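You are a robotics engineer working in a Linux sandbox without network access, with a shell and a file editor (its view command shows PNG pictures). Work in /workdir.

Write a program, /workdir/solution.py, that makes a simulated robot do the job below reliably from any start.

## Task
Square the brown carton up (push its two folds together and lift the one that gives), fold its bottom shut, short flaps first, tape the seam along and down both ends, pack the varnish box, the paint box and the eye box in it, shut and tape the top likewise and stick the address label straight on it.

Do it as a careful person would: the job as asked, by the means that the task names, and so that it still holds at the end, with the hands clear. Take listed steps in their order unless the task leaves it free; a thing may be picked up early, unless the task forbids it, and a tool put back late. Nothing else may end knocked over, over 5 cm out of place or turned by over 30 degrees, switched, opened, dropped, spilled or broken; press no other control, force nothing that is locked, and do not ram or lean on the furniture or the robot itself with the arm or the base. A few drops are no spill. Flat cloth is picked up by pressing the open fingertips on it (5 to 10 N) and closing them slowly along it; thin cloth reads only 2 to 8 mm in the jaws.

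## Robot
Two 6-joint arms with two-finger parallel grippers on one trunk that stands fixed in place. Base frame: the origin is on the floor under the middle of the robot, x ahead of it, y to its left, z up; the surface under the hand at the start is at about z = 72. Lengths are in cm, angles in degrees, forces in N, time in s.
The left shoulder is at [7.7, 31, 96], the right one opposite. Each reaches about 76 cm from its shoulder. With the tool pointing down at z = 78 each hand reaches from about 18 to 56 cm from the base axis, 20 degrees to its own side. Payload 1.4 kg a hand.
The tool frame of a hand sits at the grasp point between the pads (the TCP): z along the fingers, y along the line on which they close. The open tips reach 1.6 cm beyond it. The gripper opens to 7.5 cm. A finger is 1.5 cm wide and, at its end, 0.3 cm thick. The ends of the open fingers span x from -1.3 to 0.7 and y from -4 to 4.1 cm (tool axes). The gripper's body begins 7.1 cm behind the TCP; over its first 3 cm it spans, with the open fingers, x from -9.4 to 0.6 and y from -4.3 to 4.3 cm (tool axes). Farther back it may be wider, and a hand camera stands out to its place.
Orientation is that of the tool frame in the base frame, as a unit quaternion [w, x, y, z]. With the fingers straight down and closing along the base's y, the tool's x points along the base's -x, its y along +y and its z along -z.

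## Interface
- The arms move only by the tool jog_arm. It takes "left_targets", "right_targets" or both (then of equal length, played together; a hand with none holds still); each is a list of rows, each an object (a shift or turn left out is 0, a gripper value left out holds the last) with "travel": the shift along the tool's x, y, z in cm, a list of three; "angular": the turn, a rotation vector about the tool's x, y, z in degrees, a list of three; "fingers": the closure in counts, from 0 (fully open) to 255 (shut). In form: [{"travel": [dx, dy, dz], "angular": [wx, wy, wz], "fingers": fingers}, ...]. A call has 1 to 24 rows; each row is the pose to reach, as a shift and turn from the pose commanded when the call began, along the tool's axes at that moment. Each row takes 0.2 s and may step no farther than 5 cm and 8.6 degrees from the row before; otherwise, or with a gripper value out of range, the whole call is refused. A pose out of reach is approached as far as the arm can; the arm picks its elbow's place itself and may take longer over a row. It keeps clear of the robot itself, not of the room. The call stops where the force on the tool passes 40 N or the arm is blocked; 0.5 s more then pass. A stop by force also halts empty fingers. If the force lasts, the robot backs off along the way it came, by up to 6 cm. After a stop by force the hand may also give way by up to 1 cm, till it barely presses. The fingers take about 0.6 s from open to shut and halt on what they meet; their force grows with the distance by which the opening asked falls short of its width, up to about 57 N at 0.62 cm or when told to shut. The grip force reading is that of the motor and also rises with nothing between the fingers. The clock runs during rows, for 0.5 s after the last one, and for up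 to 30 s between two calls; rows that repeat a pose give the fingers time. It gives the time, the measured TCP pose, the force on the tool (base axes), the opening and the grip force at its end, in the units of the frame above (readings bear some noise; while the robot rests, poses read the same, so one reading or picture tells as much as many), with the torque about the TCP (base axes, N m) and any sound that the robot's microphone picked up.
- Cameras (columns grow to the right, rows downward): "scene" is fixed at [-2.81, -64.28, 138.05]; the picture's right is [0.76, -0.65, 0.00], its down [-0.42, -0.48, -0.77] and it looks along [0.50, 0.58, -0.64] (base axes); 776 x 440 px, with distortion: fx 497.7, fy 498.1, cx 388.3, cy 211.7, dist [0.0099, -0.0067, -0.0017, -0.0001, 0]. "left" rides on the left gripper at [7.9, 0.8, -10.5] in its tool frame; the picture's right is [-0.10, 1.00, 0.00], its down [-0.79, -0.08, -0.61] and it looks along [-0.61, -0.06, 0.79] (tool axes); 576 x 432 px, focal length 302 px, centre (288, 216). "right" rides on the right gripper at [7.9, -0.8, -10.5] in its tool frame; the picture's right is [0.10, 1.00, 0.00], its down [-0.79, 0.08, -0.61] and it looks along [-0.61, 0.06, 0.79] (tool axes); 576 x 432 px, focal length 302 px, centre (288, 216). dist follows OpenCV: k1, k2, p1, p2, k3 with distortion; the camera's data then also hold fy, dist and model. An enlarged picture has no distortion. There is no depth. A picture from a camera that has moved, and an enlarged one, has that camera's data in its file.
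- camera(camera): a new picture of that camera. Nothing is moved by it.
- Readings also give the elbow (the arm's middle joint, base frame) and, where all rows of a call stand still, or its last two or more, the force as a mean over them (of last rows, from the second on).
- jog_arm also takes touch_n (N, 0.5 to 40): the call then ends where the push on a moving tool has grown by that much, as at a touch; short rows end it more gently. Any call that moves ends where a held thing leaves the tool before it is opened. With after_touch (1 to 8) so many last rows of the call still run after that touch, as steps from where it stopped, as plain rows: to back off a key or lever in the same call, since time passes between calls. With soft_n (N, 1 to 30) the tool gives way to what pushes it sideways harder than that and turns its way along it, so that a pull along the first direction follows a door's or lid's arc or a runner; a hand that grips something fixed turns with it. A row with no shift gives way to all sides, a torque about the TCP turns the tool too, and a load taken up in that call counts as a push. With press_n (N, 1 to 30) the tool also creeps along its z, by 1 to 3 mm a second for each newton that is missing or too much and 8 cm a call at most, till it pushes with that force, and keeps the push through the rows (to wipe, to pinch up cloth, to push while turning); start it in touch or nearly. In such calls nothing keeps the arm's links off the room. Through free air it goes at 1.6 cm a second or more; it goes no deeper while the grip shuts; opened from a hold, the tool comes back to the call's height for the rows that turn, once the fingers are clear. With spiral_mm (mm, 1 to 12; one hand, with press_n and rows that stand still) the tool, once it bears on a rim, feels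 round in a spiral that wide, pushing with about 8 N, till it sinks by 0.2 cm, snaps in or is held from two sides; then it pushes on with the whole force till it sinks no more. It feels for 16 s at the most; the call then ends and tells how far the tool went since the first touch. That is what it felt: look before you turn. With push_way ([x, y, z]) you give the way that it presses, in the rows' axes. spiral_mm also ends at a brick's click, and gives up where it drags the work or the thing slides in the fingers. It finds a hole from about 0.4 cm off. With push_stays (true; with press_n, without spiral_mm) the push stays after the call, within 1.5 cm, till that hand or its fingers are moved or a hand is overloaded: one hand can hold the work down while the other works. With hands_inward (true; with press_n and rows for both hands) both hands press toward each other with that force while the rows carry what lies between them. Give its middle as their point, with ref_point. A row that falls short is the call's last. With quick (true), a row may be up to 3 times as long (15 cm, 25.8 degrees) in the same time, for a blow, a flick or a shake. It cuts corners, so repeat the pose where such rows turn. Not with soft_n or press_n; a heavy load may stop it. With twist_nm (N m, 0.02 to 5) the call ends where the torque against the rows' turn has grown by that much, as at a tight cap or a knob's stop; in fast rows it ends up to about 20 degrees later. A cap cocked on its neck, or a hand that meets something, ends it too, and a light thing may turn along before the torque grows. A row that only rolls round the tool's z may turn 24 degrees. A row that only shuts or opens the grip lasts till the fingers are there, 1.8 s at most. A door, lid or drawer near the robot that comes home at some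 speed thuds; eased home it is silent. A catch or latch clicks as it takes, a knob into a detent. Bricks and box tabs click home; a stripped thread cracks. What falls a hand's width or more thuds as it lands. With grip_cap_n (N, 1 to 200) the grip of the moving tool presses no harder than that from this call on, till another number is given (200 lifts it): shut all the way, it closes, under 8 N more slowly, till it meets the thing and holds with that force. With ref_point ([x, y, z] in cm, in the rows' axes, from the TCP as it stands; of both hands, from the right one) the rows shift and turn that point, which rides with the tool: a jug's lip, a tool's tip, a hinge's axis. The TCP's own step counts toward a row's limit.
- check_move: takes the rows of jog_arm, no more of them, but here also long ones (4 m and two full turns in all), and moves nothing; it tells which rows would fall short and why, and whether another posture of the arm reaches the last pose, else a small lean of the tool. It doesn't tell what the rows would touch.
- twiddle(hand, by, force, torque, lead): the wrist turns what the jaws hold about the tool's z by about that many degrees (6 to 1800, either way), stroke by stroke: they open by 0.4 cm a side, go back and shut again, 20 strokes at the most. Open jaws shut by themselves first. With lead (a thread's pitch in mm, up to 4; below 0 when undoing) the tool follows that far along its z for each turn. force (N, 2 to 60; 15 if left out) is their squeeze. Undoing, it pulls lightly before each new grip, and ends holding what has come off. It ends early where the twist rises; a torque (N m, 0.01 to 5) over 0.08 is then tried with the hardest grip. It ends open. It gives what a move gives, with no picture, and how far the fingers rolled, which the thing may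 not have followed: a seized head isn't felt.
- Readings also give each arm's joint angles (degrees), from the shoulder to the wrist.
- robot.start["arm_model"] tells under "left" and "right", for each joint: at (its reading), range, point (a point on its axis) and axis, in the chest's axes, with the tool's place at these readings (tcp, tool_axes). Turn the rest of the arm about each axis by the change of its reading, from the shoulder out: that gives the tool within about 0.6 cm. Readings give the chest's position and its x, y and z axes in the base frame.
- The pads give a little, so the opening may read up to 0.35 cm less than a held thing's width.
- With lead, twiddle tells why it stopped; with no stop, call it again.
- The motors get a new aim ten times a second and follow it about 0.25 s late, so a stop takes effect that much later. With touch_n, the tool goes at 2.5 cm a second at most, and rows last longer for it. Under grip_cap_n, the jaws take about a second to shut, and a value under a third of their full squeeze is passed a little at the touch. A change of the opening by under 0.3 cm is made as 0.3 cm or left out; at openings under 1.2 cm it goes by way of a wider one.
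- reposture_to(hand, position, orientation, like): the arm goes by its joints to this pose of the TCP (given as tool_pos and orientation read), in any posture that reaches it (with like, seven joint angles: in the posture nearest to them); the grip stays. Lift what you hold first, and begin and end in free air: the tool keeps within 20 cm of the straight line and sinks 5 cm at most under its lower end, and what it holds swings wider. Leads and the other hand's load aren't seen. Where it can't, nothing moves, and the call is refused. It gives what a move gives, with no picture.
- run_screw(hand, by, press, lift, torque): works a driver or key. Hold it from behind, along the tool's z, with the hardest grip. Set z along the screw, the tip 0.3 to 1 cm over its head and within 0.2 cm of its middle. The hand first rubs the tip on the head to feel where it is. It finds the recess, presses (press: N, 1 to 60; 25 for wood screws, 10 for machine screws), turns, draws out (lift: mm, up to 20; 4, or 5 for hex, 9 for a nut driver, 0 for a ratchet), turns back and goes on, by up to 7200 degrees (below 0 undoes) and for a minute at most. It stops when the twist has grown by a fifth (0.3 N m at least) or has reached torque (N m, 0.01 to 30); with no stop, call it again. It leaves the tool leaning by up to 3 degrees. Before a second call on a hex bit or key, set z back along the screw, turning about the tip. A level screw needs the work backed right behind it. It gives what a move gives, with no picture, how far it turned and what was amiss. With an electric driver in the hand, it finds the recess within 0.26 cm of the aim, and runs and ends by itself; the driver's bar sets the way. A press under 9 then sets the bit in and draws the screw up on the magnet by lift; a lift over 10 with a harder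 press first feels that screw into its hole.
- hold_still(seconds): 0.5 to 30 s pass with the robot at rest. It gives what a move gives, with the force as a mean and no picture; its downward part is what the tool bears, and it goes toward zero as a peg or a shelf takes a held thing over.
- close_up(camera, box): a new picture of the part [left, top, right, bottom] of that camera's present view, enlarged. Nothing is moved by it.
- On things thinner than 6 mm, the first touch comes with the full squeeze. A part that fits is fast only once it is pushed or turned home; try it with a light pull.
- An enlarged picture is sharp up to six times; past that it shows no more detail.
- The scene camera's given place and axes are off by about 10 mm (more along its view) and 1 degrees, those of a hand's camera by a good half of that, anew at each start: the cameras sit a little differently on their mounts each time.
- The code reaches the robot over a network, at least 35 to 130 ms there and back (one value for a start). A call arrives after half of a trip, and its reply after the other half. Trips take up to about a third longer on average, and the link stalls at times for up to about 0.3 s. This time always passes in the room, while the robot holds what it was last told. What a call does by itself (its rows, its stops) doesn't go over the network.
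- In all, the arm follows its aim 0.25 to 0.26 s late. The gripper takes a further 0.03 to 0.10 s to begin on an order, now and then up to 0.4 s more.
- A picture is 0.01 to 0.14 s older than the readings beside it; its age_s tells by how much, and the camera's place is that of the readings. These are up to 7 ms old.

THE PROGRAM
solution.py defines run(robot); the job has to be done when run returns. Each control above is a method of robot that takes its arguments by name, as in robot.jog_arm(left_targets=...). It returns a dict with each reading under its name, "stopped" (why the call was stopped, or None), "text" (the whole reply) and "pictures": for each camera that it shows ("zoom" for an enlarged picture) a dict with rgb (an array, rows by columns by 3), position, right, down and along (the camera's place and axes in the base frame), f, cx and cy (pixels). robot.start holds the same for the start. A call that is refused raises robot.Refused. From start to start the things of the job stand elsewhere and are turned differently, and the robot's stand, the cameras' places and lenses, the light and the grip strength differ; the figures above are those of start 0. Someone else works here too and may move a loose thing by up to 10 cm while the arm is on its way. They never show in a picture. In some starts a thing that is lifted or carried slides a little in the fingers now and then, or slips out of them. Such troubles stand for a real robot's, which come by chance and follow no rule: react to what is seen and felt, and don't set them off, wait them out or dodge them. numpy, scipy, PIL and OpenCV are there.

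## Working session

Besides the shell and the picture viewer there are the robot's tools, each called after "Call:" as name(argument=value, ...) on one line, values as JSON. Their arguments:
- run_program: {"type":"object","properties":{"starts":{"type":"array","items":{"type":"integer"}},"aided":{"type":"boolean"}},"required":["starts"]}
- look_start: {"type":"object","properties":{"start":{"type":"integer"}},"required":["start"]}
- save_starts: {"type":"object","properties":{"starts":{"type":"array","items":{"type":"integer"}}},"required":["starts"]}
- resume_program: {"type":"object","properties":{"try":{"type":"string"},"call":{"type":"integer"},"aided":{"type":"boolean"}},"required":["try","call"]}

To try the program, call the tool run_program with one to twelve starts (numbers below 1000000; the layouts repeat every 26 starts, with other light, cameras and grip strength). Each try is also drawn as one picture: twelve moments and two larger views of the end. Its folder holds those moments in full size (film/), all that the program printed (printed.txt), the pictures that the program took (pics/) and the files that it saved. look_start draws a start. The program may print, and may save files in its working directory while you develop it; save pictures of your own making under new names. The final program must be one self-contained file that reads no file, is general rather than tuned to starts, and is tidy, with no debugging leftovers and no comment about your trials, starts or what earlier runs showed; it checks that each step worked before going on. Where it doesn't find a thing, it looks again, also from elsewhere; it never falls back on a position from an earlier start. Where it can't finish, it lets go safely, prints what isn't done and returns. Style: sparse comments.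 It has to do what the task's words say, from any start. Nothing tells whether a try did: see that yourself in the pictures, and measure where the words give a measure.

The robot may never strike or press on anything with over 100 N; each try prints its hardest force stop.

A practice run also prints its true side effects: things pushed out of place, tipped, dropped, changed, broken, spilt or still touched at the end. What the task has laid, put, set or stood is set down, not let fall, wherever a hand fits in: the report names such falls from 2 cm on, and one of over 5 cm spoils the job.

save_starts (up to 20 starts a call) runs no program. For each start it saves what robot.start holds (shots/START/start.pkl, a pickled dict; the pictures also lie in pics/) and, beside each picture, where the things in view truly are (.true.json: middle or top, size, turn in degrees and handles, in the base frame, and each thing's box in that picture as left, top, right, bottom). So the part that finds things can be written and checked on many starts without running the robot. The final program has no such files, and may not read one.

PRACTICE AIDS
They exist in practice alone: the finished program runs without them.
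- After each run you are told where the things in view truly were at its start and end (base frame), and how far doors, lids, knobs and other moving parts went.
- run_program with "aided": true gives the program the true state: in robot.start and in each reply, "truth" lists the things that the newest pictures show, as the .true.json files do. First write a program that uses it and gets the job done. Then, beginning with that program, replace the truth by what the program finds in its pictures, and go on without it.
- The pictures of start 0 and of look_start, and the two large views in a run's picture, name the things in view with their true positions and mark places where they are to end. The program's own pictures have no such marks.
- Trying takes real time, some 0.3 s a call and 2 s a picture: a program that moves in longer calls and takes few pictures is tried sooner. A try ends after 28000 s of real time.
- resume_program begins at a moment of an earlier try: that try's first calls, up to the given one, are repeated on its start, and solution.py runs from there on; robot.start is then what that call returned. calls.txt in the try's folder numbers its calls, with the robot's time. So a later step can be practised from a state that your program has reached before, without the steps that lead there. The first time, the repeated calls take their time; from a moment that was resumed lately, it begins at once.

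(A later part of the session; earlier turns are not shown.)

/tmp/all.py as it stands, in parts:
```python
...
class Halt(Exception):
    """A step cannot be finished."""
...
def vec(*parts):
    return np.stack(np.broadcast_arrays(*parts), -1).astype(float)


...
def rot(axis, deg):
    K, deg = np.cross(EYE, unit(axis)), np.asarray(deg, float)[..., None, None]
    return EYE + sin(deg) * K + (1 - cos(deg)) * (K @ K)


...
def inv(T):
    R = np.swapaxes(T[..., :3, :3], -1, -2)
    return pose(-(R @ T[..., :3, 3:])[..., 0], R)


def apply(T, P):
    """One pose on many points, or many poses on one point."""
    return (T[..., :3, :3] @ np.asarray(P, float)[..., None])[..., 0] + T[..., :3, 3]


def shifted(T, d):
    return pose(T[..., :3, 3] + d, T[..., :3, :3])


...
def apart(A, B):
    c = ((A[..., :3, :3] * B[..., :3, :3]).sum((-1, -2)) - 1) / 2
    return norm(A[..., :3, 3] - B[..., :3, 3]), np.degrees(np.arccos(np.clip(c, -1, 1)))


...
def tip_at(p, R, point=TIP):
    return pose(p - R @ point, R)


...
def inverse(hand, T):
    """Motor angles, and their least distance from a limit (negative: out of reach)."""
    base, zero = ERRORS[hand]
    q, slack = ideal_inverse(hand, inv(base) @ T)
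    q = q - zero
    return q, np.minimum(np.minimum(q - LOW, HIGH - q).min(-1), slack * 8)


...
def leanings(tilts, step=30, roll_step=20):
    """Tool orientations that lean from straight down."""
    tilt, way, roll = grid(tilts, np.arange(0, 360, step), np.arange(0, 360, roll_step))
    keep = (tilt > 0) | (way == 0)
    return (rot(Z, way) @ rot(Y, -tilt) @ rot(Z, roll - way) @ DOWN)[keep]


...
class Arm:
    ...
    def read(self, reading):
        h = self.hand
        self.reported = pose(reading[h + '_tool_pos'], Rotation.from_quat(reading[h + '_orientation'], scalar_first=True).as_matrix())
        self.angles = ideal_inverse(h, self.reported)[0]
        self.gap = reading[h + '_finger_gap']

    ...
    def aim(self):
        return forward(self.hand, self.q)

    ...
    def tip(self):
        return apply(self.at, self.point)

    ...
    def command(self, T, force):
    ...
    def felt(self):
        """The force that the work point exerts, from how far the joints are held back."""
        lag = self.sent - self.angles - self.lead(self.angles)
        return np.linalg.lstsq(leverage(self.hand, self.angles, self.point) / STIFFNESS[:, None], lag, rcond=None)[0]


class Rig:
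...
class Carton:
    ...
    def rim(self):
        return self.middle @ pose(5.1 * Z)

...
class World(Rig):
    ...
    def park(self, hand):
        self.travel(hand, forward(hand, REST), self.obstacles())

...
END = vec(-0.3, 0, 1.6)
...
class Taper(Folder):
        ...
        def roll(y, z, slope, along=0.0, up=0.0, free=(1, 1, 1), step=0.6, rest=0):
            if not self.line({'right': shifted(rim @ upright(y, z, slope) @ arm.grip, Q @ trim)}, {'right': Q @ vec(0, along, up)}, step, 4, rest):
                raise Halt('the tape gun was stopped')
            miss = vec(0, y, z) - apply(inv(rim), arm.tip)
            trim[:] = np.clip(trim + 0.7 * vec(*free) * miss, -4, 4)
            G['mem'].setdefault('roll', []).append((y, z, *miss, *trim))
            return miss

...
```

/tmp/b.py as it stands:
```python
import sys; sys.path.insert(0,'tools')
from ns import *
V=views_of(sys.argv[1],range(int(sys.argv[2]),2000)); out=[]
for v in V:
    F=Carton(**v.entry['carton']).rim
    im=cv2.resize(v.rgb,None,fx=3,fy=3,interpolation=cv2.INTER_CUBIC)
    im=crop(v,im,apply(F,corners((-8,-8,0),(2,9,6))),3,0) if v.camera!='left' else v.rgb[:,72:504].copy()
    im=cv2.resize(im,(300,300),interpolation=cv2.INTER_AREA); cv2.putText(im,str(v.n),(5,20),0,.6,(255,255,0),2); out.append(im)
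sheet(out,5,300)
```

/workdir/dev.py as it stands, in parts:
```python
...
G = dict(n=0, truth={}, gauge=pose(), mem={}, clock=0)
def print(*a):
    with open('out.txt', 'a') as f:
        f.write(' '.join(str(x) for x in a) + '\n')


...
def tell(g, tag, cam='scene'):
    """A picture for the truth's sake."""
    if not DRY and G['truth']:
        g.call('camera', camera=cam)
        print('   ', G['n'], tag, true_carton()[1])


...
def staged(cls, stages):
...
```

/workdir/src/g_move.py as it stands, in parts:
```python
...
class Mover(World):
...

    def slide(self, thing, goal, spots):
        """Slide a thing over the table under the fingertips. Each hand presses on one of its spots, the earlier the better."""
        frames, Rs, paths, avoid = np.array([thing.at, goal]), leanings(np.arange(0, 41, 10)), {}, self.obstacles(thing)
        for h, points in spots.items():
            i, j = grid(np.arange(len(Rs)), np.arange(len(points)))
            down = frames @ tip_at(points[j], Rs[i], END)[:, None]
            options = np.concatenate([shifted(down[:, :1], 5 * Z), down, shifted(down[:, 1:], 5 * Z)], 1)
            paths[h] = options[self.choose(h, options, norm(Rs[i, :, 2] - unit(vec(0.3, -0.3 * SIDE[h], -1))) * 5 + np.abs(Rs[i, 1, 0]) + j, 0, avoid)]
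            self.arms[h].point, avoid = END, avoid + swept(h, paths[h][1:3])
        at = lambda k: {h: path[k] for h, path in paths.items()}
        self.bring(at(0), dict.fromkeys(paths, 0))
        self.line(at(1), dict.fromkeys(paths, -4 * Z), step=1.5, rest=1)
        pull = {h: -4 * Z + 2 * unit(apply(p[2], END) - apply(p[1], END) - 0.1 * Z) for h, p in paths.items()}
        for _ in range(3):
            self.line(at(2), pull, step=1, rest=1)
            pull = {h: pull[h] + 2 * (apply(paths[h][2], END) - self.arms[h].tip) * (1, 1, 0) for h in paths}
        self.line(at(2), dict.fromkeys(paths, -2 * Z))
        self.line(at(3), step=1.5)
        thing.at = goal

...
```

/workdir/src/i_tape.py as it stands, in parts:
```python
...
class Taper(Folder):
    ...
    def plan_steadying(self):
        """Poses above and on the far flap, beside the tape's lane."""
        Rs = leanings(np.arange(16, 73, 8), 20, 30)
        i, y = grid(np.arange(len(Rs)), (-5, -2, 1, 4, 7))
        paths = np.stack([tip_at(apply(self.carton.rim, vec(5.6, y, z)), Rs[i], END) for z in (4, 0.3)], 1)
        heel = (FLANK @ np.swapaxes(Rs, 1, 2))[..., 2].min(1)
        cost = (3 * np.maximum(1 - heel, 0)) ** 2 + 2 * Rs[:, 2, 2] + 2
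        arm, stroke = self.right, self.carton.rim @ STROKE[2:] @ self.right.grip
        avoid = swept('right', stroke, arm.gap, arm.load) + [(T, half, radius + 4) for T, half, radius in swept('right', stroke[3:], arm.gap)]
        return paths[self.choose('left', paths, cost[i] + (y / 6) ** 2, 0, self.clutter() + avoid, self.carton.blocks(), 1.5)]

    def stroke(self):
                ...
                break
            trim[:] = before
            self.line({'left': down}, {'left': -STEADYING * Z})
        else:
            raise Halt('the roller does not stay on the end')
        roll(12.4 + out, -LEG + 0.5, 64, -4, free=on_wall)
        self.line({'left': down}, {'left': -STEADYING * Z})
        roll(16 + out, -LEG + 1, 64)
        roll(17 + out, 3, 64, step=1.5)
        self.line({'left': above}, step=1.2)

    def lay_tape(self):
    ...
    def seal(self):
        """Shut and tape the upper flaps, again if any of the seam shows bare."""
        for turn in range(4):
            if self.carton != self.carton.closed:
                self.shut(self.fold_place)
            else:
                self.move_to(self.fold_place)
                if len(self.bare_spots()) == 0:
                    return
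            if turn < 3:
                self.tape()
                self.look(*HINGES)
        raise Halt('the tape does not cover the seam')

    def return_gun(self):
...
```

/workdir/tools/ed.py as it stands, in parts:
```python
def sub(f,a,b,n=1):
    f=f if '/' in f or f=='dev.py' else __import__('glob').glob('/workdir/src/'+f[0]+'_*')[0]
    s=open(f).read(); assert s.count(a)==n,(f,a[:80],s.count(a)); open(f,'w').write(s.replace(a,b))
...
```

```bash
cd /workdir && cat exp/drag5.py; echo -----; cat exp/full.py; echo ----; cat dev.py; echo ----; cat src/l_job.py
```

```text
def step(g):
    g.left.read(g.robot.start); g.right.read(g.robot.start); G['n'] = 690
    g.carton = g.carton.closed; rim = g.carton.rim; Q = rim[:3, :3]
    L = g.left; L.point = END
    cand = tip_at(apply(rim, vec(5.6, 4, 0.3)), leanings(np.arange(16, 73, 8), 20, 30), END) if 0 else np.array([tip_at(apply(rim, vec(5.6, 4, 0.3)), R, END) for R in leanings(np.arange(16, 73, 8), 20, 30)])
    down = cand[apart(cand, L.at)[1].argmin()]
    print('off', apart(down, L.at), down[2, :3])
    L.q = inverse('left', down)[0]; L.drag = np.zeros(6); L.sent = L.command(down, -15 * Z)
    def pics(tag):
        print(tag, apply(inv(rim), L.tip), apply(inv(rim), apply(L.aim, END)), L.felt(), L.gap, G.get('last', {}).get('left_gripper_force'))
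        g.call('close_up', camera='left', box=[216, 130, 360, 238]) if 0 else g.call('camera', camera='left')
        tell(g, tag)
    pics('down')
    def about(R): return tip_at(apply(down, END), R, END)
    D = down[:3, :3]; level = unit(np.cross(Z, D[:, 2]))
    for tag, R in (('roll+30', D @ rot(Z, 30)), ('roll-30', D @ rot(Z, -30)), ('steep', rot(level, 25) @ D), ('roll+70', D @ rot(Z, 70)), ('roll-70', D @ rot(Z, -70))):
        T = about(R)
        print(tag, R[2], inverse('left', T)[1], clearance('left', inverse('left', T)[0], 0, g.clutter(), g.carton.blocks()))
        g.line({'left': T}, {'left': -3 * Z}, rest=2)
        g.line({'left': shifted(T, 3.2 * Z)}, step=1.2, rest=2); pics(tag)
        if apply(inv(rim), L.tip)[2] > 2.5: break
        g.line({'left': down}, {'left': -3 * Z})
    g.park('left'); pics('parked')
run = staged(Job, [('x', step)])
-----

def _init(e, *a):
    Exception.__init__(e, *a)
    print('TROUBLE', G['n'], *a, [f.name for f in traceback.extract_stack() if f.name not in ('<lambda>', 'f', '_init', 'run', 'attempt', 'stage')][-5:])
Halt.__init__ = _init

@patch(Mover)
def release(g, old, hand, goal, *a):
    if g.carton: G['goal'] = inv(g.carton.at) @ goal
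    old(g, hand, goal, *a)

@patch(Packer)
def note_if_packed(g, old, box):
    ok = old(g, box)
    if not DRY:
        t = G.get('now', {}).get(box.name)
        print('  inside', box.inside, t and (apply(inv(g.carton.at) @ G['gauge'], t['centre']).round(1), t['yaw'], t['tilt']))
    return ok

@patch(Taper)
def bare_spots(g, old):
    if DRY: return []
    bare = old(g)
    print(G['n'], 'bare', bare[:, 1:].tolist())
    return bare

if DRY:
    fit = lambda v, m, c, guess, *a, **k: (vec(*guess), 99, 1)
    Job.recover = lambda g: 1 / 0

def stage(k):
    def f(g):
        trouble = g.attempt([*(s for _, s in g.steps()), g.let_go][k])
        if trouble: raise trouble
    return f
run = staged(Job, [(n, stage(k)) for k, n in enumerate('survey square stand seal1 turn pack seal2 label gun clear'.split())])

@patch(Taper)
def stroke(g, old):
    G['mem']['roll'] = []
    try:
        old(g)
    finally:
        if DRY:
            c = g.carton; g.carton = replace(c, x=c.x + 2.8, y=c.y - 3.2, yaw=c.yaw + 9)
        else:
            print('  roll', ' '.join('%.0f,%.0f:%.1f/%.1f/%.1f' % r[:5] for r in G['mem']['roll'] if max(map(abs, r[2:4])) > 0.7 or r[0] > 12), 'trim', np.round(G['mem']['roll'][-1][5:], 1))

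if DRY:
    Carton.tape_shown = lambda c, v: np.ones(len(LANE))
----


# ---- development only
import pickle, time, traceback, dataclasses
np.set_printoptions(precision=2, suppress=True, linewidth=190)
DRY = globals().get("DRY", False)
G = dict(n=0, truth={}, gauge=pose(), mem={}, clock=0)


def print(*a):
    with open('out.txt', 'a') as f:
        f.write(' '.join(str(x) for x in a) + '\n')


def patch(cls):
    def deco(f):
        old = getattr(cls, f.__name__)
        setattr(cls, f.__name__, lambda s, *a, **k: f(s, old, *a, **k))
    return deco


def state_of(g):
    arms = {h: {k: (v.name if k == 'held' and v else v) for k, v in vars(a).items()} for h, a in g.arms.items()}
    plain = {k: v for k, v in vars(g).items() if k in ('mounts', 'greys', 'edge', 'side', 'fold_place', 'pinched', 'label_at', 'overhead')}
    return dict(G={k: G[k] for k in ('n', 'gauge', 'mem', 'clock')}, errors=dict(ERRORS), arms=arms, plain=plain, things={n: t.at for n, t in g.things.items()},
                extra={n: {k: getattr(t, k) for k in ('home', 'taken_from', 'inside')} for n, t in g.things.items()}, carton=g.carton and dataclasses.asdict(g.carton))


def restore(g, st):
    g.side = 35
    G.update(st['G']); ERRORS.update(st['errors']); vars(g).update(st['plain'])
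    for h, a in st['arms'].items():
        vars(g.arms[h]).update(a, held=g.things.get(a['held']))
    for n, at in st['things'].items():
        g.things[n].at = at
        vars(g.things[n]).update(st.get('extra', {}).get(n, {}))
    g.carton = st['carton'] and Carton(**st['carton'])


def note(g, cam=None, stage=None):
    if DRY:
        return
    r = {k: v for k, v in G['last'].items() if k not in ('pictures', 'text')} if cam else {}
    pics = {c: {k: v for k, v in p.items() if k != 'rgb'} for c, p in G['last'].get('pictures', {}).items()} if cam else {}
    with open('log.pkl', 'ab') as f:
        pickle.dump(dict(state_of(g), n=G['n'], r=r, pics=pics, cam=cam, stage=stage), f)


@patch(Rig)
def call(g, old, name, **k):
    r = G['last'] = old(g, name, **k)
    G['n'] += 1
    G['clock'] = r.get('clock', G['clock'])
    if r.get('truth'):
        G['now'] = {t['name'].replace('brown carton ', ''): t for t in r['truth']}
        G['truth'].update(G['now'])
    short = [v for k, v in r.items() if 'out of reach' in k]
    if r.get('stopped') or short:
        print('STOP', G['n'], (r['stopped'] or short[0])[:130], [f.name for f in traceback.extract_stack() if f.name not in ('<lambda>', 'call', 'follow')][-4:])
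    if name in ('camera', 'close_up'):
        note(g, k['camera'])
    return r


_best = best_path


def best_path(paths, *a, **k):
    i, score = _best(paths, *a, **k)
    if paths and score > (12 if DRY else 12) and traceback.extract_stack()[-2].name != 'plan_peeling':
        print('  score %.0f' % score, list(paths), [f.name for f in traceback.extract_stack() if f.name not in ('<lambda>', 'choose', 'best_path')][-2:],
              *[int(inverse(h, p[i])[1].min()) for h, p in paths.items()], *[clearance(h, inverse(h, p[i])[0], *a[1:5]).round(1) for h, p in paths.items()],
              *['z', next(iter(paths.values()))[i][0, :3, 2], 'x', next(iter(paths.values()))[i][0, :3, 0]] * DRY)
    return i, score


@patch(Rig)
def travel(g, old, hand, *a, **k):
    try:
        old(g, hand, *a, **k)
    finally:
        if g.lack > 0.8:
            print('  lack %.1f' % g.lack, hand, [f.name for f in traceback.extract_stack() if f.name not in ('<lambda>', 'travel')][-3:])


def show(g, tag='', hands=HANDS):
    for h in hands:
        a = g.arms[h]
        print('   ', G['n'], tag, h[0], a.tip, 'err', a.tip - apply(a.aim, a.point), 'felt', a.felt().round(1), 'gap', a.gap)


def true_frames():
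    T, o = G['truth'], {}
    for n, k, d in (('leaflet', 'leaflet', 90), ('label feeder', 'address label', 90), ('tape gun', 'red tape gun', 0), *[(b, b, 0) for b in BOXES]):
        if k in T:
            o[n] = flat(*T[k]['centre'][:2], T[k]['yaw'] + d) @ pose(vec(2.6 * (n == 'label feeder'), 0, 0))
    if 'inside' in T:
        o['flat carton'] = flat(*T['inside']['top'][:2], T['inside']['yaw'] + 90) @ pose(vec(4.5, -7.5, 0))
    return o


def true_carton():
    """Text on the carton's true state, in the program's frame."""
    t = G.get('now', {})
    th = next((t[k]['now'] for k in ('right wall', 'left wall') if k in t), 180 - t['back wall']['now'] if 'back wall' in t else 90)
    d, n = vec(0, -cos(th), sin(th)) * 15, vec(0, sin(th), cos(th)) * 0.175
    mid = dict(front=vec(0, 0, 0.175), left=vec(0, 10.5, 0.35) + d / 2 + n, right=vec(0, -10.5, 0.35) + d / 2 - n, back=vec(0, 0, 0.525) + d)
    P = [(vec(-4.5, 0, 7.8), t['inside']['top'])] if 'inside' in t else []
    for w, m in mid.items():
        k = 'brown carton' if w == 'front' else w + ' wall'
        if k in t:
            P.append((m, t[k]['centre']))
        for e, s in (('bottom', -1), ('top', 1)):
            if f'{w} {e} flap' in t:
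                P.append((m + X * s * (5.1 if w in ('front', 'back') else 4.7), t[f'{w} {e} flap']['pivot']))
    if len(P) < 3:
        return None, 'unseen'
    A, B = np.array([p[0] for p in P]), np.array([p[1] for p in P], float)
    R = Rotation.align_vectors(B - B.mean(0), A - A.mean(0))[0].as_matrix()
    K = G['gauge'] @ pose(B.mean(0) - R @ A.mean(0), R)
    C = apply(K, d / 2 + 0.35 * Z)
    return pose(C, K[:3, :3]), '(%.1f %.1f z%.1f) yaw %.1f skew %.1f up %.2f ' % (*C, heading(K[:3, 1]) - 90, th - 90, K[2, 0]) + ' '.join(sorted(
        '%s%s=%.0f' % (n.split()[-2][0].upper(), n[0], v['now']) for n, v in t.items() if 'flap' in n and abs(v['now']) > 2.5))


def tell(g, tag, cam='scene'):
    """A picture for the truth's sake."""
    if not DRY and G['truth']:
        g.call('camera', camera=cam)
        print('   ', G['n'], tag, true_carton()[1])


def text(c):
    return '(%.1f %.1f) yaw %.1f skew %.1f n%.0f f%.0f l%.0f r%.0f' % (c.x, c.y, c.yaw, c.skew, c.near, c.far, c.left, c.right)


@patch(Carton)
def fitted(c, old, *a, **k):
    if DRY:
        return c, 1, 999
    t0 = time.process_time()
    new, like, area = old(c, *a, **k)
    print(G['n'], 'SEEN', text(new), 'like %.2f/%.0f' % (like, area * like), '| TRUE', true_carton()[1] if G['truth'] else '')
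    return new, like, area


@patch(Thing)
def match(t, old, *a, **k):
    if DRY:
        if t.name in BOXES and t.at is None:
            t.at = G['g'].carton.at @ G['goal']
        return t.at is not None
    ok = old(t, *a, **k)
    true = true_frames().get(t.name)
    if not G['mem'].get('surveyed'):
        G['mem'].setdefault('q', []).append('%s%s%.2f' % (t.name[:2], '+-'[not ok], t.quality[1]))
        return ok
    err = '' if true is None or not ok else inv(G['gauge'] @ true) @ t.at
    print(G['n'], 'seen', t.name, ok, np.round(t.quality, 2), '' if isinstance(err, str) else 'err %.1f %.1f yaw %.1f' % (*err[:2, 3], wrap(heading(err[:3, 0]), 180)))
    return ok


@patch(World)
def survey(g, old):
    old(g)
    G['mem']['surveyed'] = True
    true = true_frames()
    names = [n for n in true if n != 'leaflet']
    if names:
        A, B = np.array([true[n][:3, 3] for n in names]), np.array([g.things[n].at[:3, 3] for n in names])
        a, b = A - A.mean(0), B - B.mean(0)
        R = rot(Z, angle(np.cross(a, b)[:, 2].sum(), (a * b).sum()))
        G['gauge'] = pose(B.mean(0) - R @ A.mean(0), R)
    print(*G['mem'].get('q', []))
    print('edge', g.edge, g.side, *['%s(%.0f,%.0f,%.0f)' % (n[:4], *t.at[:2, 3], heading(t.at[:3, 0])) +
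                            ('e%.1f' % apart(G['gauge'] @ true[n], t.at)[0] if n in true else '') for n, t in g.things.items()])


for _cls, _name in [(Mover, 'carry'), (Mover, 'pick'), (Mover, 'release'), (Mover, 'slide'), (Folder, 'open_flat'), (Folder, 'fold'), (Folder, 'trap_short_flaps'), (World, 'search')]:
    def _wrap(old=getattr(_cls, _name), name=_name):
        def f(g, *a, **k):
            print(G['n'], '>', name, *[text(x) if isinstance(x, Carton) else x.name if isinstance(x, Thing) else x[:2, 3].round(1) if np.shape(x) == (4, 4) else x
                                      for x in a if np.ndim(x) == 0 or np.shape(x) == (4, 4)])
            return old(g, *a, **k)
        return f
    setattr(_cls, _name, _wrap())


@patch(Folder)
def plan_fold(g, old, *a, **k):
    track, flank = old(g, *a, **k)
    if len(a) > 5:
        print('  flank %.0f' % flank, apply(inv(g.carton.rim), apply(track(0), END)), track(0)[:3, 2], clearance('left', inverse('left', np.array([track(0), track(50)]))[0], 0, a[5]))
    return track, flank


def staged(cls, stages):
    def run(robot):
        if STATE and 'scene' not in robot.start.get('pictures', {}):
            robot.start['pictures'] = dict(scene=dict(position=(0, 60, 138)))
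        g = G['g'] = cls(robot)
        G['truth'] = {t['name'].replace('brown carton ', ''): t for t in robot.start.get('truth') or []}
        first = 0
        if STATE:
            st = pickle.loads(bytes.fromhex(STATE))
            restore(g, st)
            first = [n for n, _ in stages].index(st['stage'])
        try:
            for name, step in stages[first:]:
                print('==', name, 'call', G['n'], 't', G['clock'])
                note(g, stage=name)
                step(g)
            print('== end call', G['n'], 't', G['clock'])
            note(g, stage='end')
        except Exception as e:
            print('HALT' if isinstance(e, Halt) else 'CRASH', repr(e), [(f.name, f.lineno) for f in traceback.extract_tb(e.__traceback__) if f.name not in ('<lambda>', 'f')][1:])
    return run
----


# ----------------------------------------------------------------- the job

class Job(Labeller):
    def withdraw(self, hand):
        """Take a hand a little way out of whatever it is doing, in the direction with the most room."""
        arm = self.arms[hand]
        ways = vec(*grid((-1, 0, 1), (-1, 0, 1), (0.3, 1, 2.5)))
        q, room = inverse(hand, shifted(arm.at, unit(ways)[:, None] * vec(1.5, 3.5, 6, 9)[:, None]))
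        free = np.minimum(clearance(hand, q, arm.gap, self.obstacles() + self.other(hand), load=arm.load), 4).sum(1)
        best = np.argmax(free + unit(ways)[:, 2] - 99 * (room.min(1) < 0))
        self.line({hand: arm.at})
        if room[best].min() >= 0:
            self.line({hand: forward(hand, q[best, -1])}, step=1.5)
        self.resync(hand)

    def let_go(self):
        """Put down what the hands hold, and take them clear."""
        for h in HANDS:
            self.withdraw(h)
        for h, arm in self.arms.items():
            if arm.held:
                self.put(h, arm.held.taken_from)
            self.park(h)

    def recover(self):
        self.let_go()
        if self.carton:
            self.look(*HINGES)
        for thing in (self.gun, *self.boxes):
            if thing.at is None and thing.taken_from is not None and thing.inside is None:
                self.seek(thing)

    def attempt(self, step):
        """Do a step, and after any trouble take stock and do the rest of it. Gives the trouble that stayed, if any."""
        trouble = None
        for _ in range(4):
            try:
                if trouble:
                    self.recover()
                step()
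                return None
            except Halt as why:
                trouble = why
        return trouble

    def steps(self):
        return [('find the things', self.survey), ('square the carton up', self.square_up), ('stand it bottom up', self.stand_square),
                ('shut and tape the bottom', self.seal), ('turn it over', self.turn_over), ('pack the boxes', self.pack),
                ('shut and tape the top', self.seal), ('stick the label on', self.label), ('put the tape gun back', self.return_gun)]


def run(robot):
    job = Job(robot)
    steps = job.steps()
    for k, (_, step) in enumerate(steps):
        trouble = job.attempt(step)
        if trouble:
            print(f'Not done, because {trouble}:', '; '.join(name for name, _ in steps[k:]))
            break
    trouble = job.attempt(job.let_go)
    if trouble:
        print(f'The hands are not clear, because {trouble}.')
```

```bash
cd /workdir && cat src/b_plan.py && ls runs | tail -20 && cat tools/ed.py && cat tools/b.py
```

```text
# --------------------------------------------------------------- clearance

OUT_OF_REACH = 200


def block(T, size, radius=0.0):
    """An obstacle: a box round the origin of T, grown by a radius."""
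    return inv(T), vec(*size) / 2, radius


def rod_block(a, b, radius):
    return block(pose((a + b) / 2, axes(b - a + 1e-6, vec(1, 0.37, 0.21))), (0, 0, norm(b - a)), radius)


def beads(rods):
    """Balls (x, y, z, radius) strung along rods."""
    return np.concatenate([np.linspace([*a, r], [*b, r], math.ceil(norm(b - a) / max(1.4, 1.2 * r)) + 1) for a, b, r in rods])


def finger_rods(gap):
    return [(vec(x0, s * (gap / 2 + y0), z0), vec(x1, s * (gap / 2 + y1), z1), r) for s in (-1, 1) for x0, y0, z0, x1, y1, z1, r in
            ((0.2, 0.1, 1.3, 0.2, 1.0, -6.5, 0.45), (-0.8, 0.1, 1.3, -4.4, 0.7, -3.4, 0.45), (-4.4, 0.6, -3.6, -8.8, 0.8, -6.2, 0.7))]


BODY_RODS = [(vec(x, -3.1, -8.4), vec(x, 3.1, -8.4), 1.6) for x in (-0.9, -4.4, -8.2)] + [
    (vec(-4.4, 0, -11.5), vec(-4.4, 0, -16.6), 3.6), (vec(-1, 0, -13), vec(7, 0, -13), 0.9), (vec(8.6, 0, -11.2), vec(8.6, 0, -12.2), 1.8)]
ROOM = [block(pose(vec(50, 0, TABLE - 20)), (200, 300, 40)), rod_block(vec(-5, 0, 90), vec(0, 0, 150), 5)]
STAND = [block(pose(vec(-7, 0, 88.5)), (40, 84, 4), 3.3)]


def link_rods(hand, at, ways):
    """Upper arm, forearm, wrist and its motor."""
    p2, p3, p4, p5 = (at[..., i, :] for i in (1, 2, 3, 4))
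    up, out = np.cross(unit(p4 - p3), ways[..., 2, :]), SIDE[hand] * ways[..., 4, :]
    return [(p2 + (p3 - p2) * 0.4, p3, 4.6), (p3 + 5.5 * up, p4, 4.0), (p4, p5, 3.6), (p5, p5 + 6 * out, 3.4)]


def arm_blocks(hand, q, gap, load=()):
    T, at, ways = chain(hand, q)
    rods = [(apply(T, a), apply(T, b), r) for a, b, r in finger_rods(gap) + BODY_RODS + list(load)]
    return [rod_block(a, b, r + 1.5) for a, b, r in rods + link_rods(hand, at, ways)]


def distance(points, radii, blocks):
    """The least gap between each set of balls and the blocks."""
    P = points.reshape(-1, 3).astype(np.float32).T
    low, high = P.min(1), P.max(1)
    least = np.full(P.shape[1], 10, np.float32)
    for T, half, radius in blocks:
        if (np.abs(apply(T, (low + high) / 2)) - np.abs(T[:3, :3]) @ (high - low) / 2 - half).max() > 10 + radius:
            continue
        d = np.abs(T[:3, :3].astype(np.float32) @ P + T[:3, 3:].astype(np.float32)) - half[:, None].astype(np.float32)
        least = np.minimum(least, np.sqrt((np.maximum(d, 0) ** 2).sum(0)) + np.minimum(d.max(0), 0) - np.float32(radius))
    return (least.reshape(points.shape[:-1]) - radii).min(-1)


def clearance(hand, q, gap, avoid, work=(), load=()):
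    """How far the arm stays from `avoid`, and all but its fingers and their load from `work` and the room."""
    T, at, ways = chain(hand, q)
    place = lambda balls: balls[:, :3] @ np.swapaxes(T[..., :3, :3], -1, -2) + T[..., None, :3, 3]
    body, ends = beads(BODY_RODS), beads(finger_rods(gap) + list(load))
    links = [(a + t * (b - a), r) for (a, b, r), n in zip(link_rods(hand, at, ways), (4, 6, 3, 3)) for t in np.linspace(0, 1, n)]
    points = np.concatenate([place(body), np.stack([p for p, _ in links], -2)], -2)
    radii = np.concatenate([body[:, 3], [r for _, r in links]])
    ends, sizes = place(ends), ends[:, 3]
    upper, camera = unit(at[..., 2, :] - at[..., 1, :]), points[..., len(body) - 1, :] - at[..., 1, :]
    own = np.min([norm(camera - upper * np.clip((camera * upper).sum(-1, keepdims=True), -5, UPPER)) - 7, distance(ends, sizes, STAND),
                  distance(np.delete(points, len(body) + np.arange(4), -2), np.delete(radii, len(body) + np.arange(4)), STAND)], 0)
    return np.min([distance(points, radii, [*avoid, *work, *ROOM]), distance(ends, sizes, avoid), 4 * own], 0)


def strain(hand, poses):
    """Joint angles for sets of poses, and a cost of each set that grows toward the limits of reach."""
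    q, room = inverse(hand, poses)
    room = room.min(-1)
    return q, (np.maximum(8 - room, 0) / 3) ** 2 + OUT_OF_REACH * (room < 0.5)


def crowding(room, margin):
    return 2 * np.maximum(margin - room, 0) ** 2 + 20 * np.maximum(0.3 - room, 0)


def best_path(paths, cost, gap, avoid, work=(), load=(), margin=2.5):
    """Of the candidate paths (by hand, N x M poses), the one that best joins low cost with reach and clearance, and its score."""
    solved = {h: strain(h, poses) for h, poses in paths.items()}
    score = cost + sum(more for _, more in solved.values())
    best, least = 0, np.inf
    order = np.argsort(score)
    for first in range(0, min(len(order), 3000), 100):
        batch = order[first:first + 100]
        if score[batch[0]] >= least:
            break
        total = score[batch] + sum(crowding(clearance(h, q[batch], gap, avoid, work, load).min(1), margin) for h, (q, _) in solved.items())
        if total.min() < least:
            best, least = batch[total.argmin()], total.min()
    return best, least


def swept(hand, poses, gap=0.0, load=()):
    return [b for q in inverse(hand, np.array(poses))[0] for b in arm_blocks(hand, q, gap, load)]


def leanings(tilts, step=30, roll_step=20):
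    """Tool orientations that lean from straight down."""
    tilt, way, roll = grid(tilts, np.arange(0, 360, step), np.arange(0, 360, roll_step))
    keep = (tilt > 0) | (way == 0)
    return (rot(Z, way) @ rot(Y, -tilt) @ rot(Z, roll - way) @ DOWN)[keep]


def joint_steps(a, b):
    return np.max(np.abs(b - a) / (4.5, 4.5, 4.5, 7, 7, 9), -1)


def route(hand, start, goal, gap, avoid, load, least_x, margin=3.5):
    """Joint angles to pass on the way from start to goal."""
    rng = np.random.default_rng(0)
    t = np.linspace(0, 1, 13)[:, None]
    avoid = [*avoid, *ROOM]
    tight = clearance(hand, np.array([start, goal]), gap, avoid, load=load) - 0.3
    ends = forward(hand, np.array([start, goal]))
    best, least = None, np.inf
    for stops, count in ((0, 1), (1, 120), (2, 150), (2, 150), (3, 150)):
        along = np.sort(rng.uniform(0, 1, (count, stops, 1)), 1)
        T = forward(hand, start + along * (goal - start) + rng.normal(size=(count, stops, 6)) * rng.uniform(0, 25, (count, 1, 1)))
        via = inverse(hand, shifted(T, rng.uniform(0, 16, (count, stops, 1)) * Z))[0]
        via = np.clip(via, LOW + (5, 5, 28, 5, 5, 5), HIGH - 5)
        ways = np.concatenate([np.tile(start, (count, 1, 1)), via, np.tile(goal, (count, 1, 1))], 1)
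        q = (ways[:, :-1, None] * (1 - t) + ways[:, 1:, None] * t).reshape(count, -1, 6)
        T = forward(hand, q)
        d, a = apart(T[:, :, None], ends)
        need = np.minimum(margin, (tight + 0.25 * (d + a / 8)).min(-1))
        short = np.maximum(need - clearance(hand, q, gap, avoid, load=load), 0).max(1)
        cost = joint_steps(ways[:, :-1], ways[:, 1:]).sum(1) + 40 * short + 3 * np.maximum(min(least_x, *ends[:, 0, 3]) - T[..., 0, 3].min(1), 0)
        if cost.min() < least:
            best, least, lack = ways[cost.argmin()], cost.min(), short[cost.argmin()]
        if lack < 0.3:
            break
    return best, lack
078_start37
078_start43
078_start44
078_start53
078_start54
078_start55
079_start79
079_start80
079_start81
079_start85
079_start89
079_start91
079_start95
079_start96
080_start81
081_start81
082_start81
083_start81
084_start81
085_start81
def sub(f,a,b,n=1):
    f=f if '/' in f or f=='dev.py' else __import__('glob').glob('/workdir/src/'+f[0]+'_*')[0]
    s=open(f).read(); assert s.count(a)==n,(f,a[:80],s.count(a)); open(f,'w').write(s.replace(a,b))
def cut(f,a,b,new):
    """replace from the start of a up to (not including) b; b=None: to the end"""
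    f=f if '/' in f or f=='dev.py' else __import__('glob').glob('/workdir/src/'+f[0]+'_*')[0]
    s=open(f).read(); assert s.count(a)==1,(f,a,s.count(a)); i=s.index(a); j=len(s) if b is None else s.index(b,i+1)
    open(f,'w').write(s[:i]+new+s[j:])
import sys,pickle,glob
# usage: b.py exp.py [try stage [as-stage]]
st=''
if len(sys.argv)>2:
    d=glob.glob(f'/workdir/runs/{sys.argv[2]}*')[0]
    f=open(d+'/log.pkl','rb')
    while True:
        e=pickle.load(f)
        if e['stage']==sys.argv[3] or str(e['n'])==sys.argv[3]: break
    e['stage']=sys.argv[-1]
    st=pickle.dumps(e).hex();print(d.split('/')[-1],'call',e['n'])
src=''.join(open(f).read() for f in sorted(glob.glob('/workdir/src/*.py')))+f"\nSTATE='{st}'\n"+open('/workdir/dev.py').read()
for p in sys.argv[1].split(','): src+='\n'+open('/workdir/'+p).read()
open('/workdir/solution.py','w').write(src)
compile(src,'s','exec')
```

```bash
cd /workdir && cat src/f_world.py
```

```text
# --------------------------------------------------------------- the world

# Joint angles from which a hand's camera looks over the table with the arm well above it.
SURVEY = [(55, -50, 150, 44, 114, 81), (20, -45, 125, 45, 76, 99), (-1, 30, 70, 70, 36, 89), (-12, 42, 45, 79, 45, 94), (17, 33, 47, 73, 111, -83),
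          (20, 9, 80, 76, 91, -87), (36, 1, 142, -13, 129, -65), (-18, -6, 136, 12, 31, -58), (-33, -11, 140, 30, 38, -55), (10, -15, 110, 60, 90, 10),
          (-25, -10, 105, 65, 90, -10)]
REST = vec(-35, -25, 110, 70, 90, 0)
UNSEEN = [block(pose(vec(60, 0, 76)), (100, 200, 14)), block(pose(vec(80, 0, 86)), (60, 200, 28)), block(pose(vec(80, 0, 80)), (72, 200, 20))]
GAZE = pose(vec(7.9, 0, -10.5), rot(Y, -17))


class World(Rig):
    """The robot with what it knows of the table."""

    def __init__(self, robot):
        super().__init__(robot)
        self.things, self.carton = things(), None
        self.gun, self.feeder, self.flat = (self.things[n] for n in ('tape gun', 'label feeder', 'flat carton'))
        self.boxes = [self.things[n] for n in BOXES]
        self.overhead = vec(*robot.start['pictures']['scene']['position'])

    def shot(self, camera):
        return View(camera, self.call('camera', camera=camera)['pictures'][camera], self.arms)

    def picture(self, camera, screened=True):
        view = self.shot(camera).place(self.mounts, [t.outline for t in (self.carton, self.feeder) if screened and t and t.at is not None])
        view.grey = self.greys[camera]
        return view

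    def clutter(self, *but):
        """Everything on the table except the opened carton, and what lies on the next table."""
        return [b for t in self.things.values() if t.at is not None and t not in but for b in t.blocks()] + [block(flat(50, self.side + 44, 0), (100, 60, 10))]

    def obstacles(self, *but):
        return self.clutter(*but) + (self.carton.blocks() if self.carton else [])

    def ruled_out(self, thing):
        return self.obstacles(thing) + [block(pose(vec(self.edge - 50, 0, TABLE)), (98, 300, 60))]

    def park(self, hand):
        self.travel(hand, forward(hand, REST), self.obstacles())

    def bring(self, goals, gaps):
        """The hands to their poses, in an order in which neither is in the other's way."""
        room = {h: clearance(h, inverse(h, T)[0], gaps[h], self.other(h)) for h, T in goals.items()}
        order = sorted(goals, key=room.get, reverse=True)
        if room[order[0]] < 2:
            self.park(OTHER[order[0]])
        for h in order:
            self.travel(h, goals[h], self.obstacles(), gaps[h])

    def survey(self):
        """Calibrate the arms by the cameras and find the things of the job."""
        views = []
        self.travel('left', forward('left', REST), UNSEEN)
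        for h in ('right', 'left'):
            for q in SURVEY:
                self.travel(h, forward(h, vec(*q)), UNSEEN)
                views.append(self.shot(h))
            self.travel(h, forward(h, REST), UNSEEN)
        views.append(self.shot('scene'))
        own = {c: [v for v in views if v.camera == c] for c in (*HANDS, 'scene')}
        self.mounts = dict({h: (own[h][0].mount, pose()) for h in HANDS}, scene=(None, pose()))
        points = calibrate([v.place(self.mounts) for v in views], self.mounts)
        self.greys = {c: table_grey([v.place(self.mounts) for v in own[c]]) for c in own}
        for v in views:
            v.grey = self.greys[v.camera]
        self.edge, self.side = table_edges(views)
        high = points[(np.abs(points - vec(72, -15, 90.5)) < (28, 45, 9.5)).all(1)]
        for name, thing in self.things.items():
            spot = np.median(high, 0) if name == 'leaflet' and len(high) > 5 else None
            if not thing.find(views, self.ruled_out(thing), 0.6, spot):
                self.search(thing, 0.6)
        level = levelling(np.array([t.at[:3, 3] for n, t in self.things.items() if n != 'leaflet']))
        ERRORS.update({h: (level @ base, zero) for h, (base, zero) in ERRORS.items()})
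        self.mounts['scene'] = None, inv(views[-1].reported) @ level @ views[-1].pose
        for thing in self.things.values():
            T = level @ thing.at
            thing.at = flat(*T[:2, 3], heading(T[:3, 0]))

    def gaze(self, hand, target, avoid, height=60, away=38, side=None):
        """A pose from which the hand's camera sees the target past the fingers."""
        way, rise, roll, far = grid(np.arange(0, 360, 20), np.arange(15, 90, 10), np.arange(0, 360, 30), (away, away + 5))
        out = rot(Z, way) @ rot(Y, -rise) @ X
        poses = pose(target + far[:, None] * out, axes(-out, -Z + 0 * out) @ rot(Z, roll)) @ inv(GAZE)
        q = inverse(hand, poses)[0]
        off = wrap(way - heading(SHOULDER[hand] - target)) / 30 if side is None else wrap(way - side) / 12
        cost = ((rise - height) / 12) ** 2 + (off * cos(rise)) ** 2 + (q[:, 5] / 50) ** 2
        return poses[self.choose(hand, poses[:, None], cost + joint_steps(self.arms[hand].q, q) / 20, 7.5, avoid, margin=5)]

    def search(self, thing, lift=0.0):
        """Look for a thing from more and more places."""
        views, thing.at = [self.picture('scene')], None
        for x, y in ((42, 14), (42, -48), (42, -16), (50, 28), (52, -2), (30, 22), (30, -5), (52, -58)):
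            hand = HANDS[y < -10]
            self.park(OTHER[hand])
            self.travel(hand, self.gaze(hand, vec(x, y, TABLE), self.obstacles() + UNSEEN[:1], 70), self.obstacles())
            views.append(self.picture(hand))
            if thing.find_any_way_up(views, self.ruled_out(thing), lift):
                return
        raise Halt(f'the {thing.name} is not to be found')

    def views_of(self, target):
        """Pictures of a place by all three cameras."""
        sight = lambda eye, radius: [rod_block(eye + unit(target - eye) * 6, target, radius)]
        avoid = self.obstacles() + sight(self.overhead, 4)
        right = self.gaze('right', target, avoid, 78)
        left = self.gaze('left', target, avoid + swept('right', [right], 7.5) + sight(apply(right, GAZE[:3, 3]), 5), 50)
        self.bring(dict(left=left, right=right), dict(left=0, right=0))
        return [self.picture(c) for c in (*HANDS, 'scene')]

    def look(self, *flaps, rivals=()):
        """Measure the carton, with those of its flaps that may have moved. It may also stand as one of the rivals."""
        for reach in (1, 2, 3.5):
            if reach != 2:
                views = self.views_of(self.carton.middle[:3, 3] + 4 * Z)
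            place = dict(x=1.5 * reach, y=1.5 * reach, yaw=5 * reach)
            guesses = [self.carton, *rivals]
            if self.carton == self.carton.closed:
                carton, like, area = self.carton.fitted(views, place)
                guesses = [replace(carton, near=45, far=45)] * bool(flaps and np.sum(carton.tape_shown(views)[4:-4] > TAPED) < 5)
            if guesses:
                spreads = dict(place, **dict.fromkeys(flaps, 22), **dict(skew=6 * reach) if not self.carton.lower else {})
                carton, like, area = max((c.fitted(views, spreads) for c in guesses), key=lambda found: found[1] * found[2])
            if like > 0.5 and area > 150:
                moved = apart(carton.at, self.carton.at)[0]
                if moved < 2.5 * reach or reach > 3:
                    self.carton = carton
                    return carton
                self.carton = replace(self.carton, x=carton.x, y=carton.y, yaw=carton.yaw) if carton.lying == self.carton.lying else carton
        raise Halt('the carton is not where it should be')

    def glance(self, views=None):
        """Make sure, with the cameras where they are, that the carton has not been moved. Gives its frame as they see it."""
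        carton, like, area = self.carton.fitted(views or [self.picture(c) for c in (*HANDS, 'scene')], dict(x=2, y=2, yaw=4))
        if area < 150:
            return self.carton.at
        if like < 0.45 or norm(vec(*apart(self.carton.at, carton.at)) / (2, 8)) > 1:
            raise Halt('the carton has been moved')
        return carton.at
```

```bash
cd /workdir && grep -h "STOP" runs/07[1-9]*/out.txt | cut -c1-170 | sed 's/STOP [0-9]* //' | sed 's/[0-9.]\+/N/g' | sort | uniq -c | sort -rn | head -20
PYTHONPATH=tools python3 - <<'E'
from ed import *
sub('i',"+ 2 * Rs[:, 2, 2] + 2\n","+ 2 * Rs[:, 2, 2] + 2 + (9 * np.maximum(np.abs(Rs[:, 2, 1]) - 0.55, 0)) ** 2\n")
sub('i',"""        roll(17 + out, 3, 64, step=1.5)
        self.line({'left': above}, step=1.2)
""","""        roll(17 + out, 3, 64, step=1.5)
        self.lift_off('left')
""")
sub('g',"""    def slide(self, thing, goal, spots):""","""    def lift_off(self, hand):
        \"\"\"Raise the fingertips from the card. If they have caught in it, they are twisted free.\"\"\"
        arm = self.arms[hand]
        spot, R = apply(arm.aim, END), arm.aim[:3, :3]
        for twist in (0, 30, -30, 55, -55):
            on = tip_at(spot, R @ rot(Z, twist), END)
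            if inverse(hand, np.array([on, shifted(on, 5 * Z)]))[1].min() > 0:
                self.line({hand: on}, {hand: -3 * Z}, rest=2 * bool(twist))
                self.line({hand: shifted(on, 5 * Z)}, step=1.2, rest=2)
                if arm.tip[2] > spot[2] + 2.3:
                    return
        raise Halt(f'the {hand} fingers are caught in the card')

    def slide(self, thing, goal, spots):""")
sub('i',"for z in (4, 0.3)], 1)","for z in (5.3, 0.3)], 1)")
sub('i',"""        raise Halt('the tape does not cover the seam')
""","""        if self.carton != self.carton.closed:
            raise Halt('the tape does not hold the flaps')
        print('The tape may not cover the whole seam.')
""")
E
cat > exp/drag6.py <<'E'
def step(g):
    g.left.read(g.robot.start); g.right.read(g.robot.start); G['n'] = 690
    g.carton = g.carton.closed; rim = g.carton.rim; Q = rim[:3, :3]
    L = g.left; L.point = END
    cand = np.array([tip_at(apply(rim, vec(5.6, 4, 0.3)), R, END) for R in leanings(np.arange(16, 73, 8), 20, 30)])
    down = cand[apart(cand, L.at)[1].argmin()]
    print('off', apart(down, L.at), down[2, :3])
    L.q = inverse('left', down)[0]; L.drag = np.zeros(6); L.sent = L.command(down, -15 * Z)
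    tell(g, 'down')
    old = Rig.line
    def line(s, *a, **k):
        r = old(s, *a, **k); print(apply(inv(rim), L.tip), apply(inv(rim), apply(L.aim, END)), L.felt()); return r
    Rig.line = line
    g.lift_off('left'); tell(g, 'lifted')
    g.park('left'); tell(g, 'parked')
run = staged(Job, [('x', step)])
E
python3 tools/b.py exp/drag6.py 079_start81 651 x
```

```text
      4 row N (row N: the arm would meet the other arm; short by N cm and N degrees) ['fold', 'bring', 'travel', 'travel']
      2 stopped in row N (right hand): the held thing left the tool; the commanded pose is now the measured one ['put', 'go', 'travel', 'travel']
      2 stopped in row N (right hand): the arm was blocked; the commanded pose is now the measured one ['lay_tape', 'stroke', 'roll', 'line']
      2 stopped in row N (left hand): the held thing left the tool; the commanded pose is now the measured one ['shift', 'f', 'pick', 'line']
      2 row N (row N: the arm would meet the other arm; short by N cm and N degrees) ['lay_tape', 'stroke', 'roll', 'line']
      1 stopped in row N (right hand): the held thing left the tool; the commanded pose is now the measured one ['pack_box', 'go', 'travel', 'travel']
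      1 stopped in row N (right hand): the force on the tool passed its limit at N N (the readings are from after the stop); the commande ['release', 'f', 'release', 'l
      1 stopped in row N (left hand): the held thing left the tool; the commanded pose is now the measured one ['recover', 'let_go', 'withdraw', 'line']
      1 row N (row N: the arm would meet the other arm; short by N cm and N degrees) ['recover', 'let_go', 'withdraw', 'line']
      1 row N (row N: joint N at its end (N is at the shoulder); short by N cm and N degrees) ['views_of', 'bring', 'travel', 'travel']
      1 row N (row N: joint N at its end (N is at the shoulder); short by N cm and N degrees) ['recover', 'let_go', 'withdraw', 'line']
079_start81 call 651
```

Call:
resume_program(try="079_start81", call=690, aided=true)

```text
start 81: the program ran to its end; ended at 1265 s after 6 calls; force stops 0; side effects: order gun is still touched; picture: runs/086_start81/film.png
truly, at the start (base frame, cm): brown carton middle [43.1, -11.7, 72.2], turned -78.0 degrees; varnish box middle [52.0, 23.8, 74.1], turned -13.0 degrees; brown carton inside top [38.8, -12.6, 79.8], turned -78.0 degrees; paint box middle [53.9, 9.9, 73.6], turned -84.0 degrees; eye box middle [62.4, 6.1, 73.4], turned -154.0 degrees; address label middle [64.3, 18.5, 79.5], turned -91.0 degrees; brown carton left bottom flap middle [34.2, -10.5, 72.8], turned to 0.0 degrees (shut 90.0, open 0.0); brown carton front bottom flap middle [34.4, -13.5, 72.2], turned to 0.0 degrees (shut 90.0, open 0.0); brown carton left wall middle [42.5, -8.8, 72.8], turned to 2.0 degrees (shut 90.0, open 0.0); brown carton back bottom flap middle [37.5, -28.2, 73.1], turned to 0.0 degrees (shut 90.0, open 0.0); brown carton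 back wall middle [46.2, -26.4, 73.1], turned to 178.0 degrees (shut 90.0, open 0.0); brown carton left top flap middle [50.8, -7.0, 72.8], turned to 0.0 degrees (shut 90.0, open 0.0); gift tray middle [30.3, 65.0, 73.7], turned -90.0 degrees; brown carton front top flap middle [51.8, -9.9, 72.2], turned to 0.0 degrees (shut 90.0, open 0.0); brown carton back top flap middle [54.9, -24.5, 73.1], turned to 0.0 degrees (shut 90.0, open 0.0); folded yellow t-shirt middle [51.5, 64.5, 75.0], turned -89.0 degrees
truly, at the end (base frame, cm): brown carton middle [53.5, 6.2, 77.2], turned -18.0 degrees; varnish box middle [56.4, 0.4, 74.9], turned 170.0 degrees; address label middle [64.3, 18.5, 79.5], turned -91.0 degrees; red tape gun middle [34.1, -4.9, 100.0], turned -44.0 degrees; brown carton left top flap middle [44.6, 0.9, 81.9], turned to 90.0 degrees (shut 90.0, open 0.0); brown carton back top flap middle [50.0, -4.8, 82.3], turned to 90.3 degrees (shut 90.0, open 0.0); brown carton left wall middle [41.0, 2.1, 77.2], turned to 89.7 degrees (shut 90.0, open 0.0); brown carton front top flap middle [52.3, 2.5, 82.3], turned to 90.3 degrees (shut 90.0, open 0.0); brown carton right top flap middle [57.7, -3.2, 81.9], turned to 90.0 degrees (shut 90.0, open 0.0); brown carton left bottom flap middle [44.6, 0.9, 72.5], turned to 89.7 degrees (shut 90.0, open 0.0); gift tray middle [30.3, 65.0, 73.7], turned -90.0 degrees
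truly, parts that move: brown carton left bottom flap turns from 90 (shut) to 0 (open) degrees: 0 at the start, 0 to 89.7 on the way, 89.7 at the end; brown carton front bottom flap turns from 90 (shut) to 0 (open) degrees: 0 at the start, 0 to 0 on the way, 0 at the end; brown carton left wall turns from 90 (shut) to 0 (open) degrees: 2 at the start, 2 to 89.7 on the way, 89.7 at the end; brown carton back bottom flap turns from 90 (shut) to 0 (open) degrees: 0 at the start, 0 to 0 on the way, 0 at the end; brown carton back wall turns from 90 (shut) to 0 (open) degrees: 178 at the start, 178 to 178 on the way, 178 at the end; brown carton left top flap turns from 90 (shut) to 0 (open) degrees: 0 at the start, 0 to 90 on the way, 90 at the end; brown carton front top flap turns from 90 (shut) to 0 (open) degrees: 0 at the start, 0 to 90.3 on the way, 90.3 at the end; brown carton back top flap turns from 90 (shut) to 0 (open) degrees: 0 at the start, 0 to 90.3 on the way, 90.3 at the end
```

```bash
cd /workdir && cat runs/086_start81/out.txt && grep -n "lift_off" src/*.py && grep -n "may not cover" src/*.py
```

```text
== x call 651 t 1188.3
off (np.float64(0.863461795225439), np.float64(2.766437084508873)) [-0.31 -0.84 -0.44]
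    691 down (46.5 -18.9 z77.2) yaw 42.0 skew -0.3 up 1.00 Bl=90 Tb=90 Tf=90 Tl=90
[5.52 4.64 0.34] [5.6 4.  0.3] [ 0.68 -0.98 -4.43]
[5.8  4.73 2.76] [5.6 4.  5.3] [0.1  1.36 1.94]
    694 lifted (46.3 -18.1 z78.6) yaw 43.3 skew -0.3 up 0.99 Bl=90 Tb=90 Tf=90 Tl=90
    696 parked (50.9 -0.9 z77.2) yaw 73.2 skew -0.3 up 1.00 Bl=90 Tb=90 Tf=90 Tl=90 Tr=90
== end call 696 t 1265.0
src/g_move.py:101:    def lift_off(self, hand):
src/i_tape.py:135:        self.lift_off('left')
src/i_tape.py:190:        print('The tape may not cover the whole seam.')
```

```bash
cd /workdir && PYTHONPATH=tools python3 - <<'E'
from ed import *
sub('g',"if arm.tip[2] > spot[2] + 2.3:","if arm.tip[2] > spot[2] + 5 - 1.8:")
E
python3 tools/b.py exp/drag6.py 079_start81 651 x
```

```text
079_start81 call 651
```

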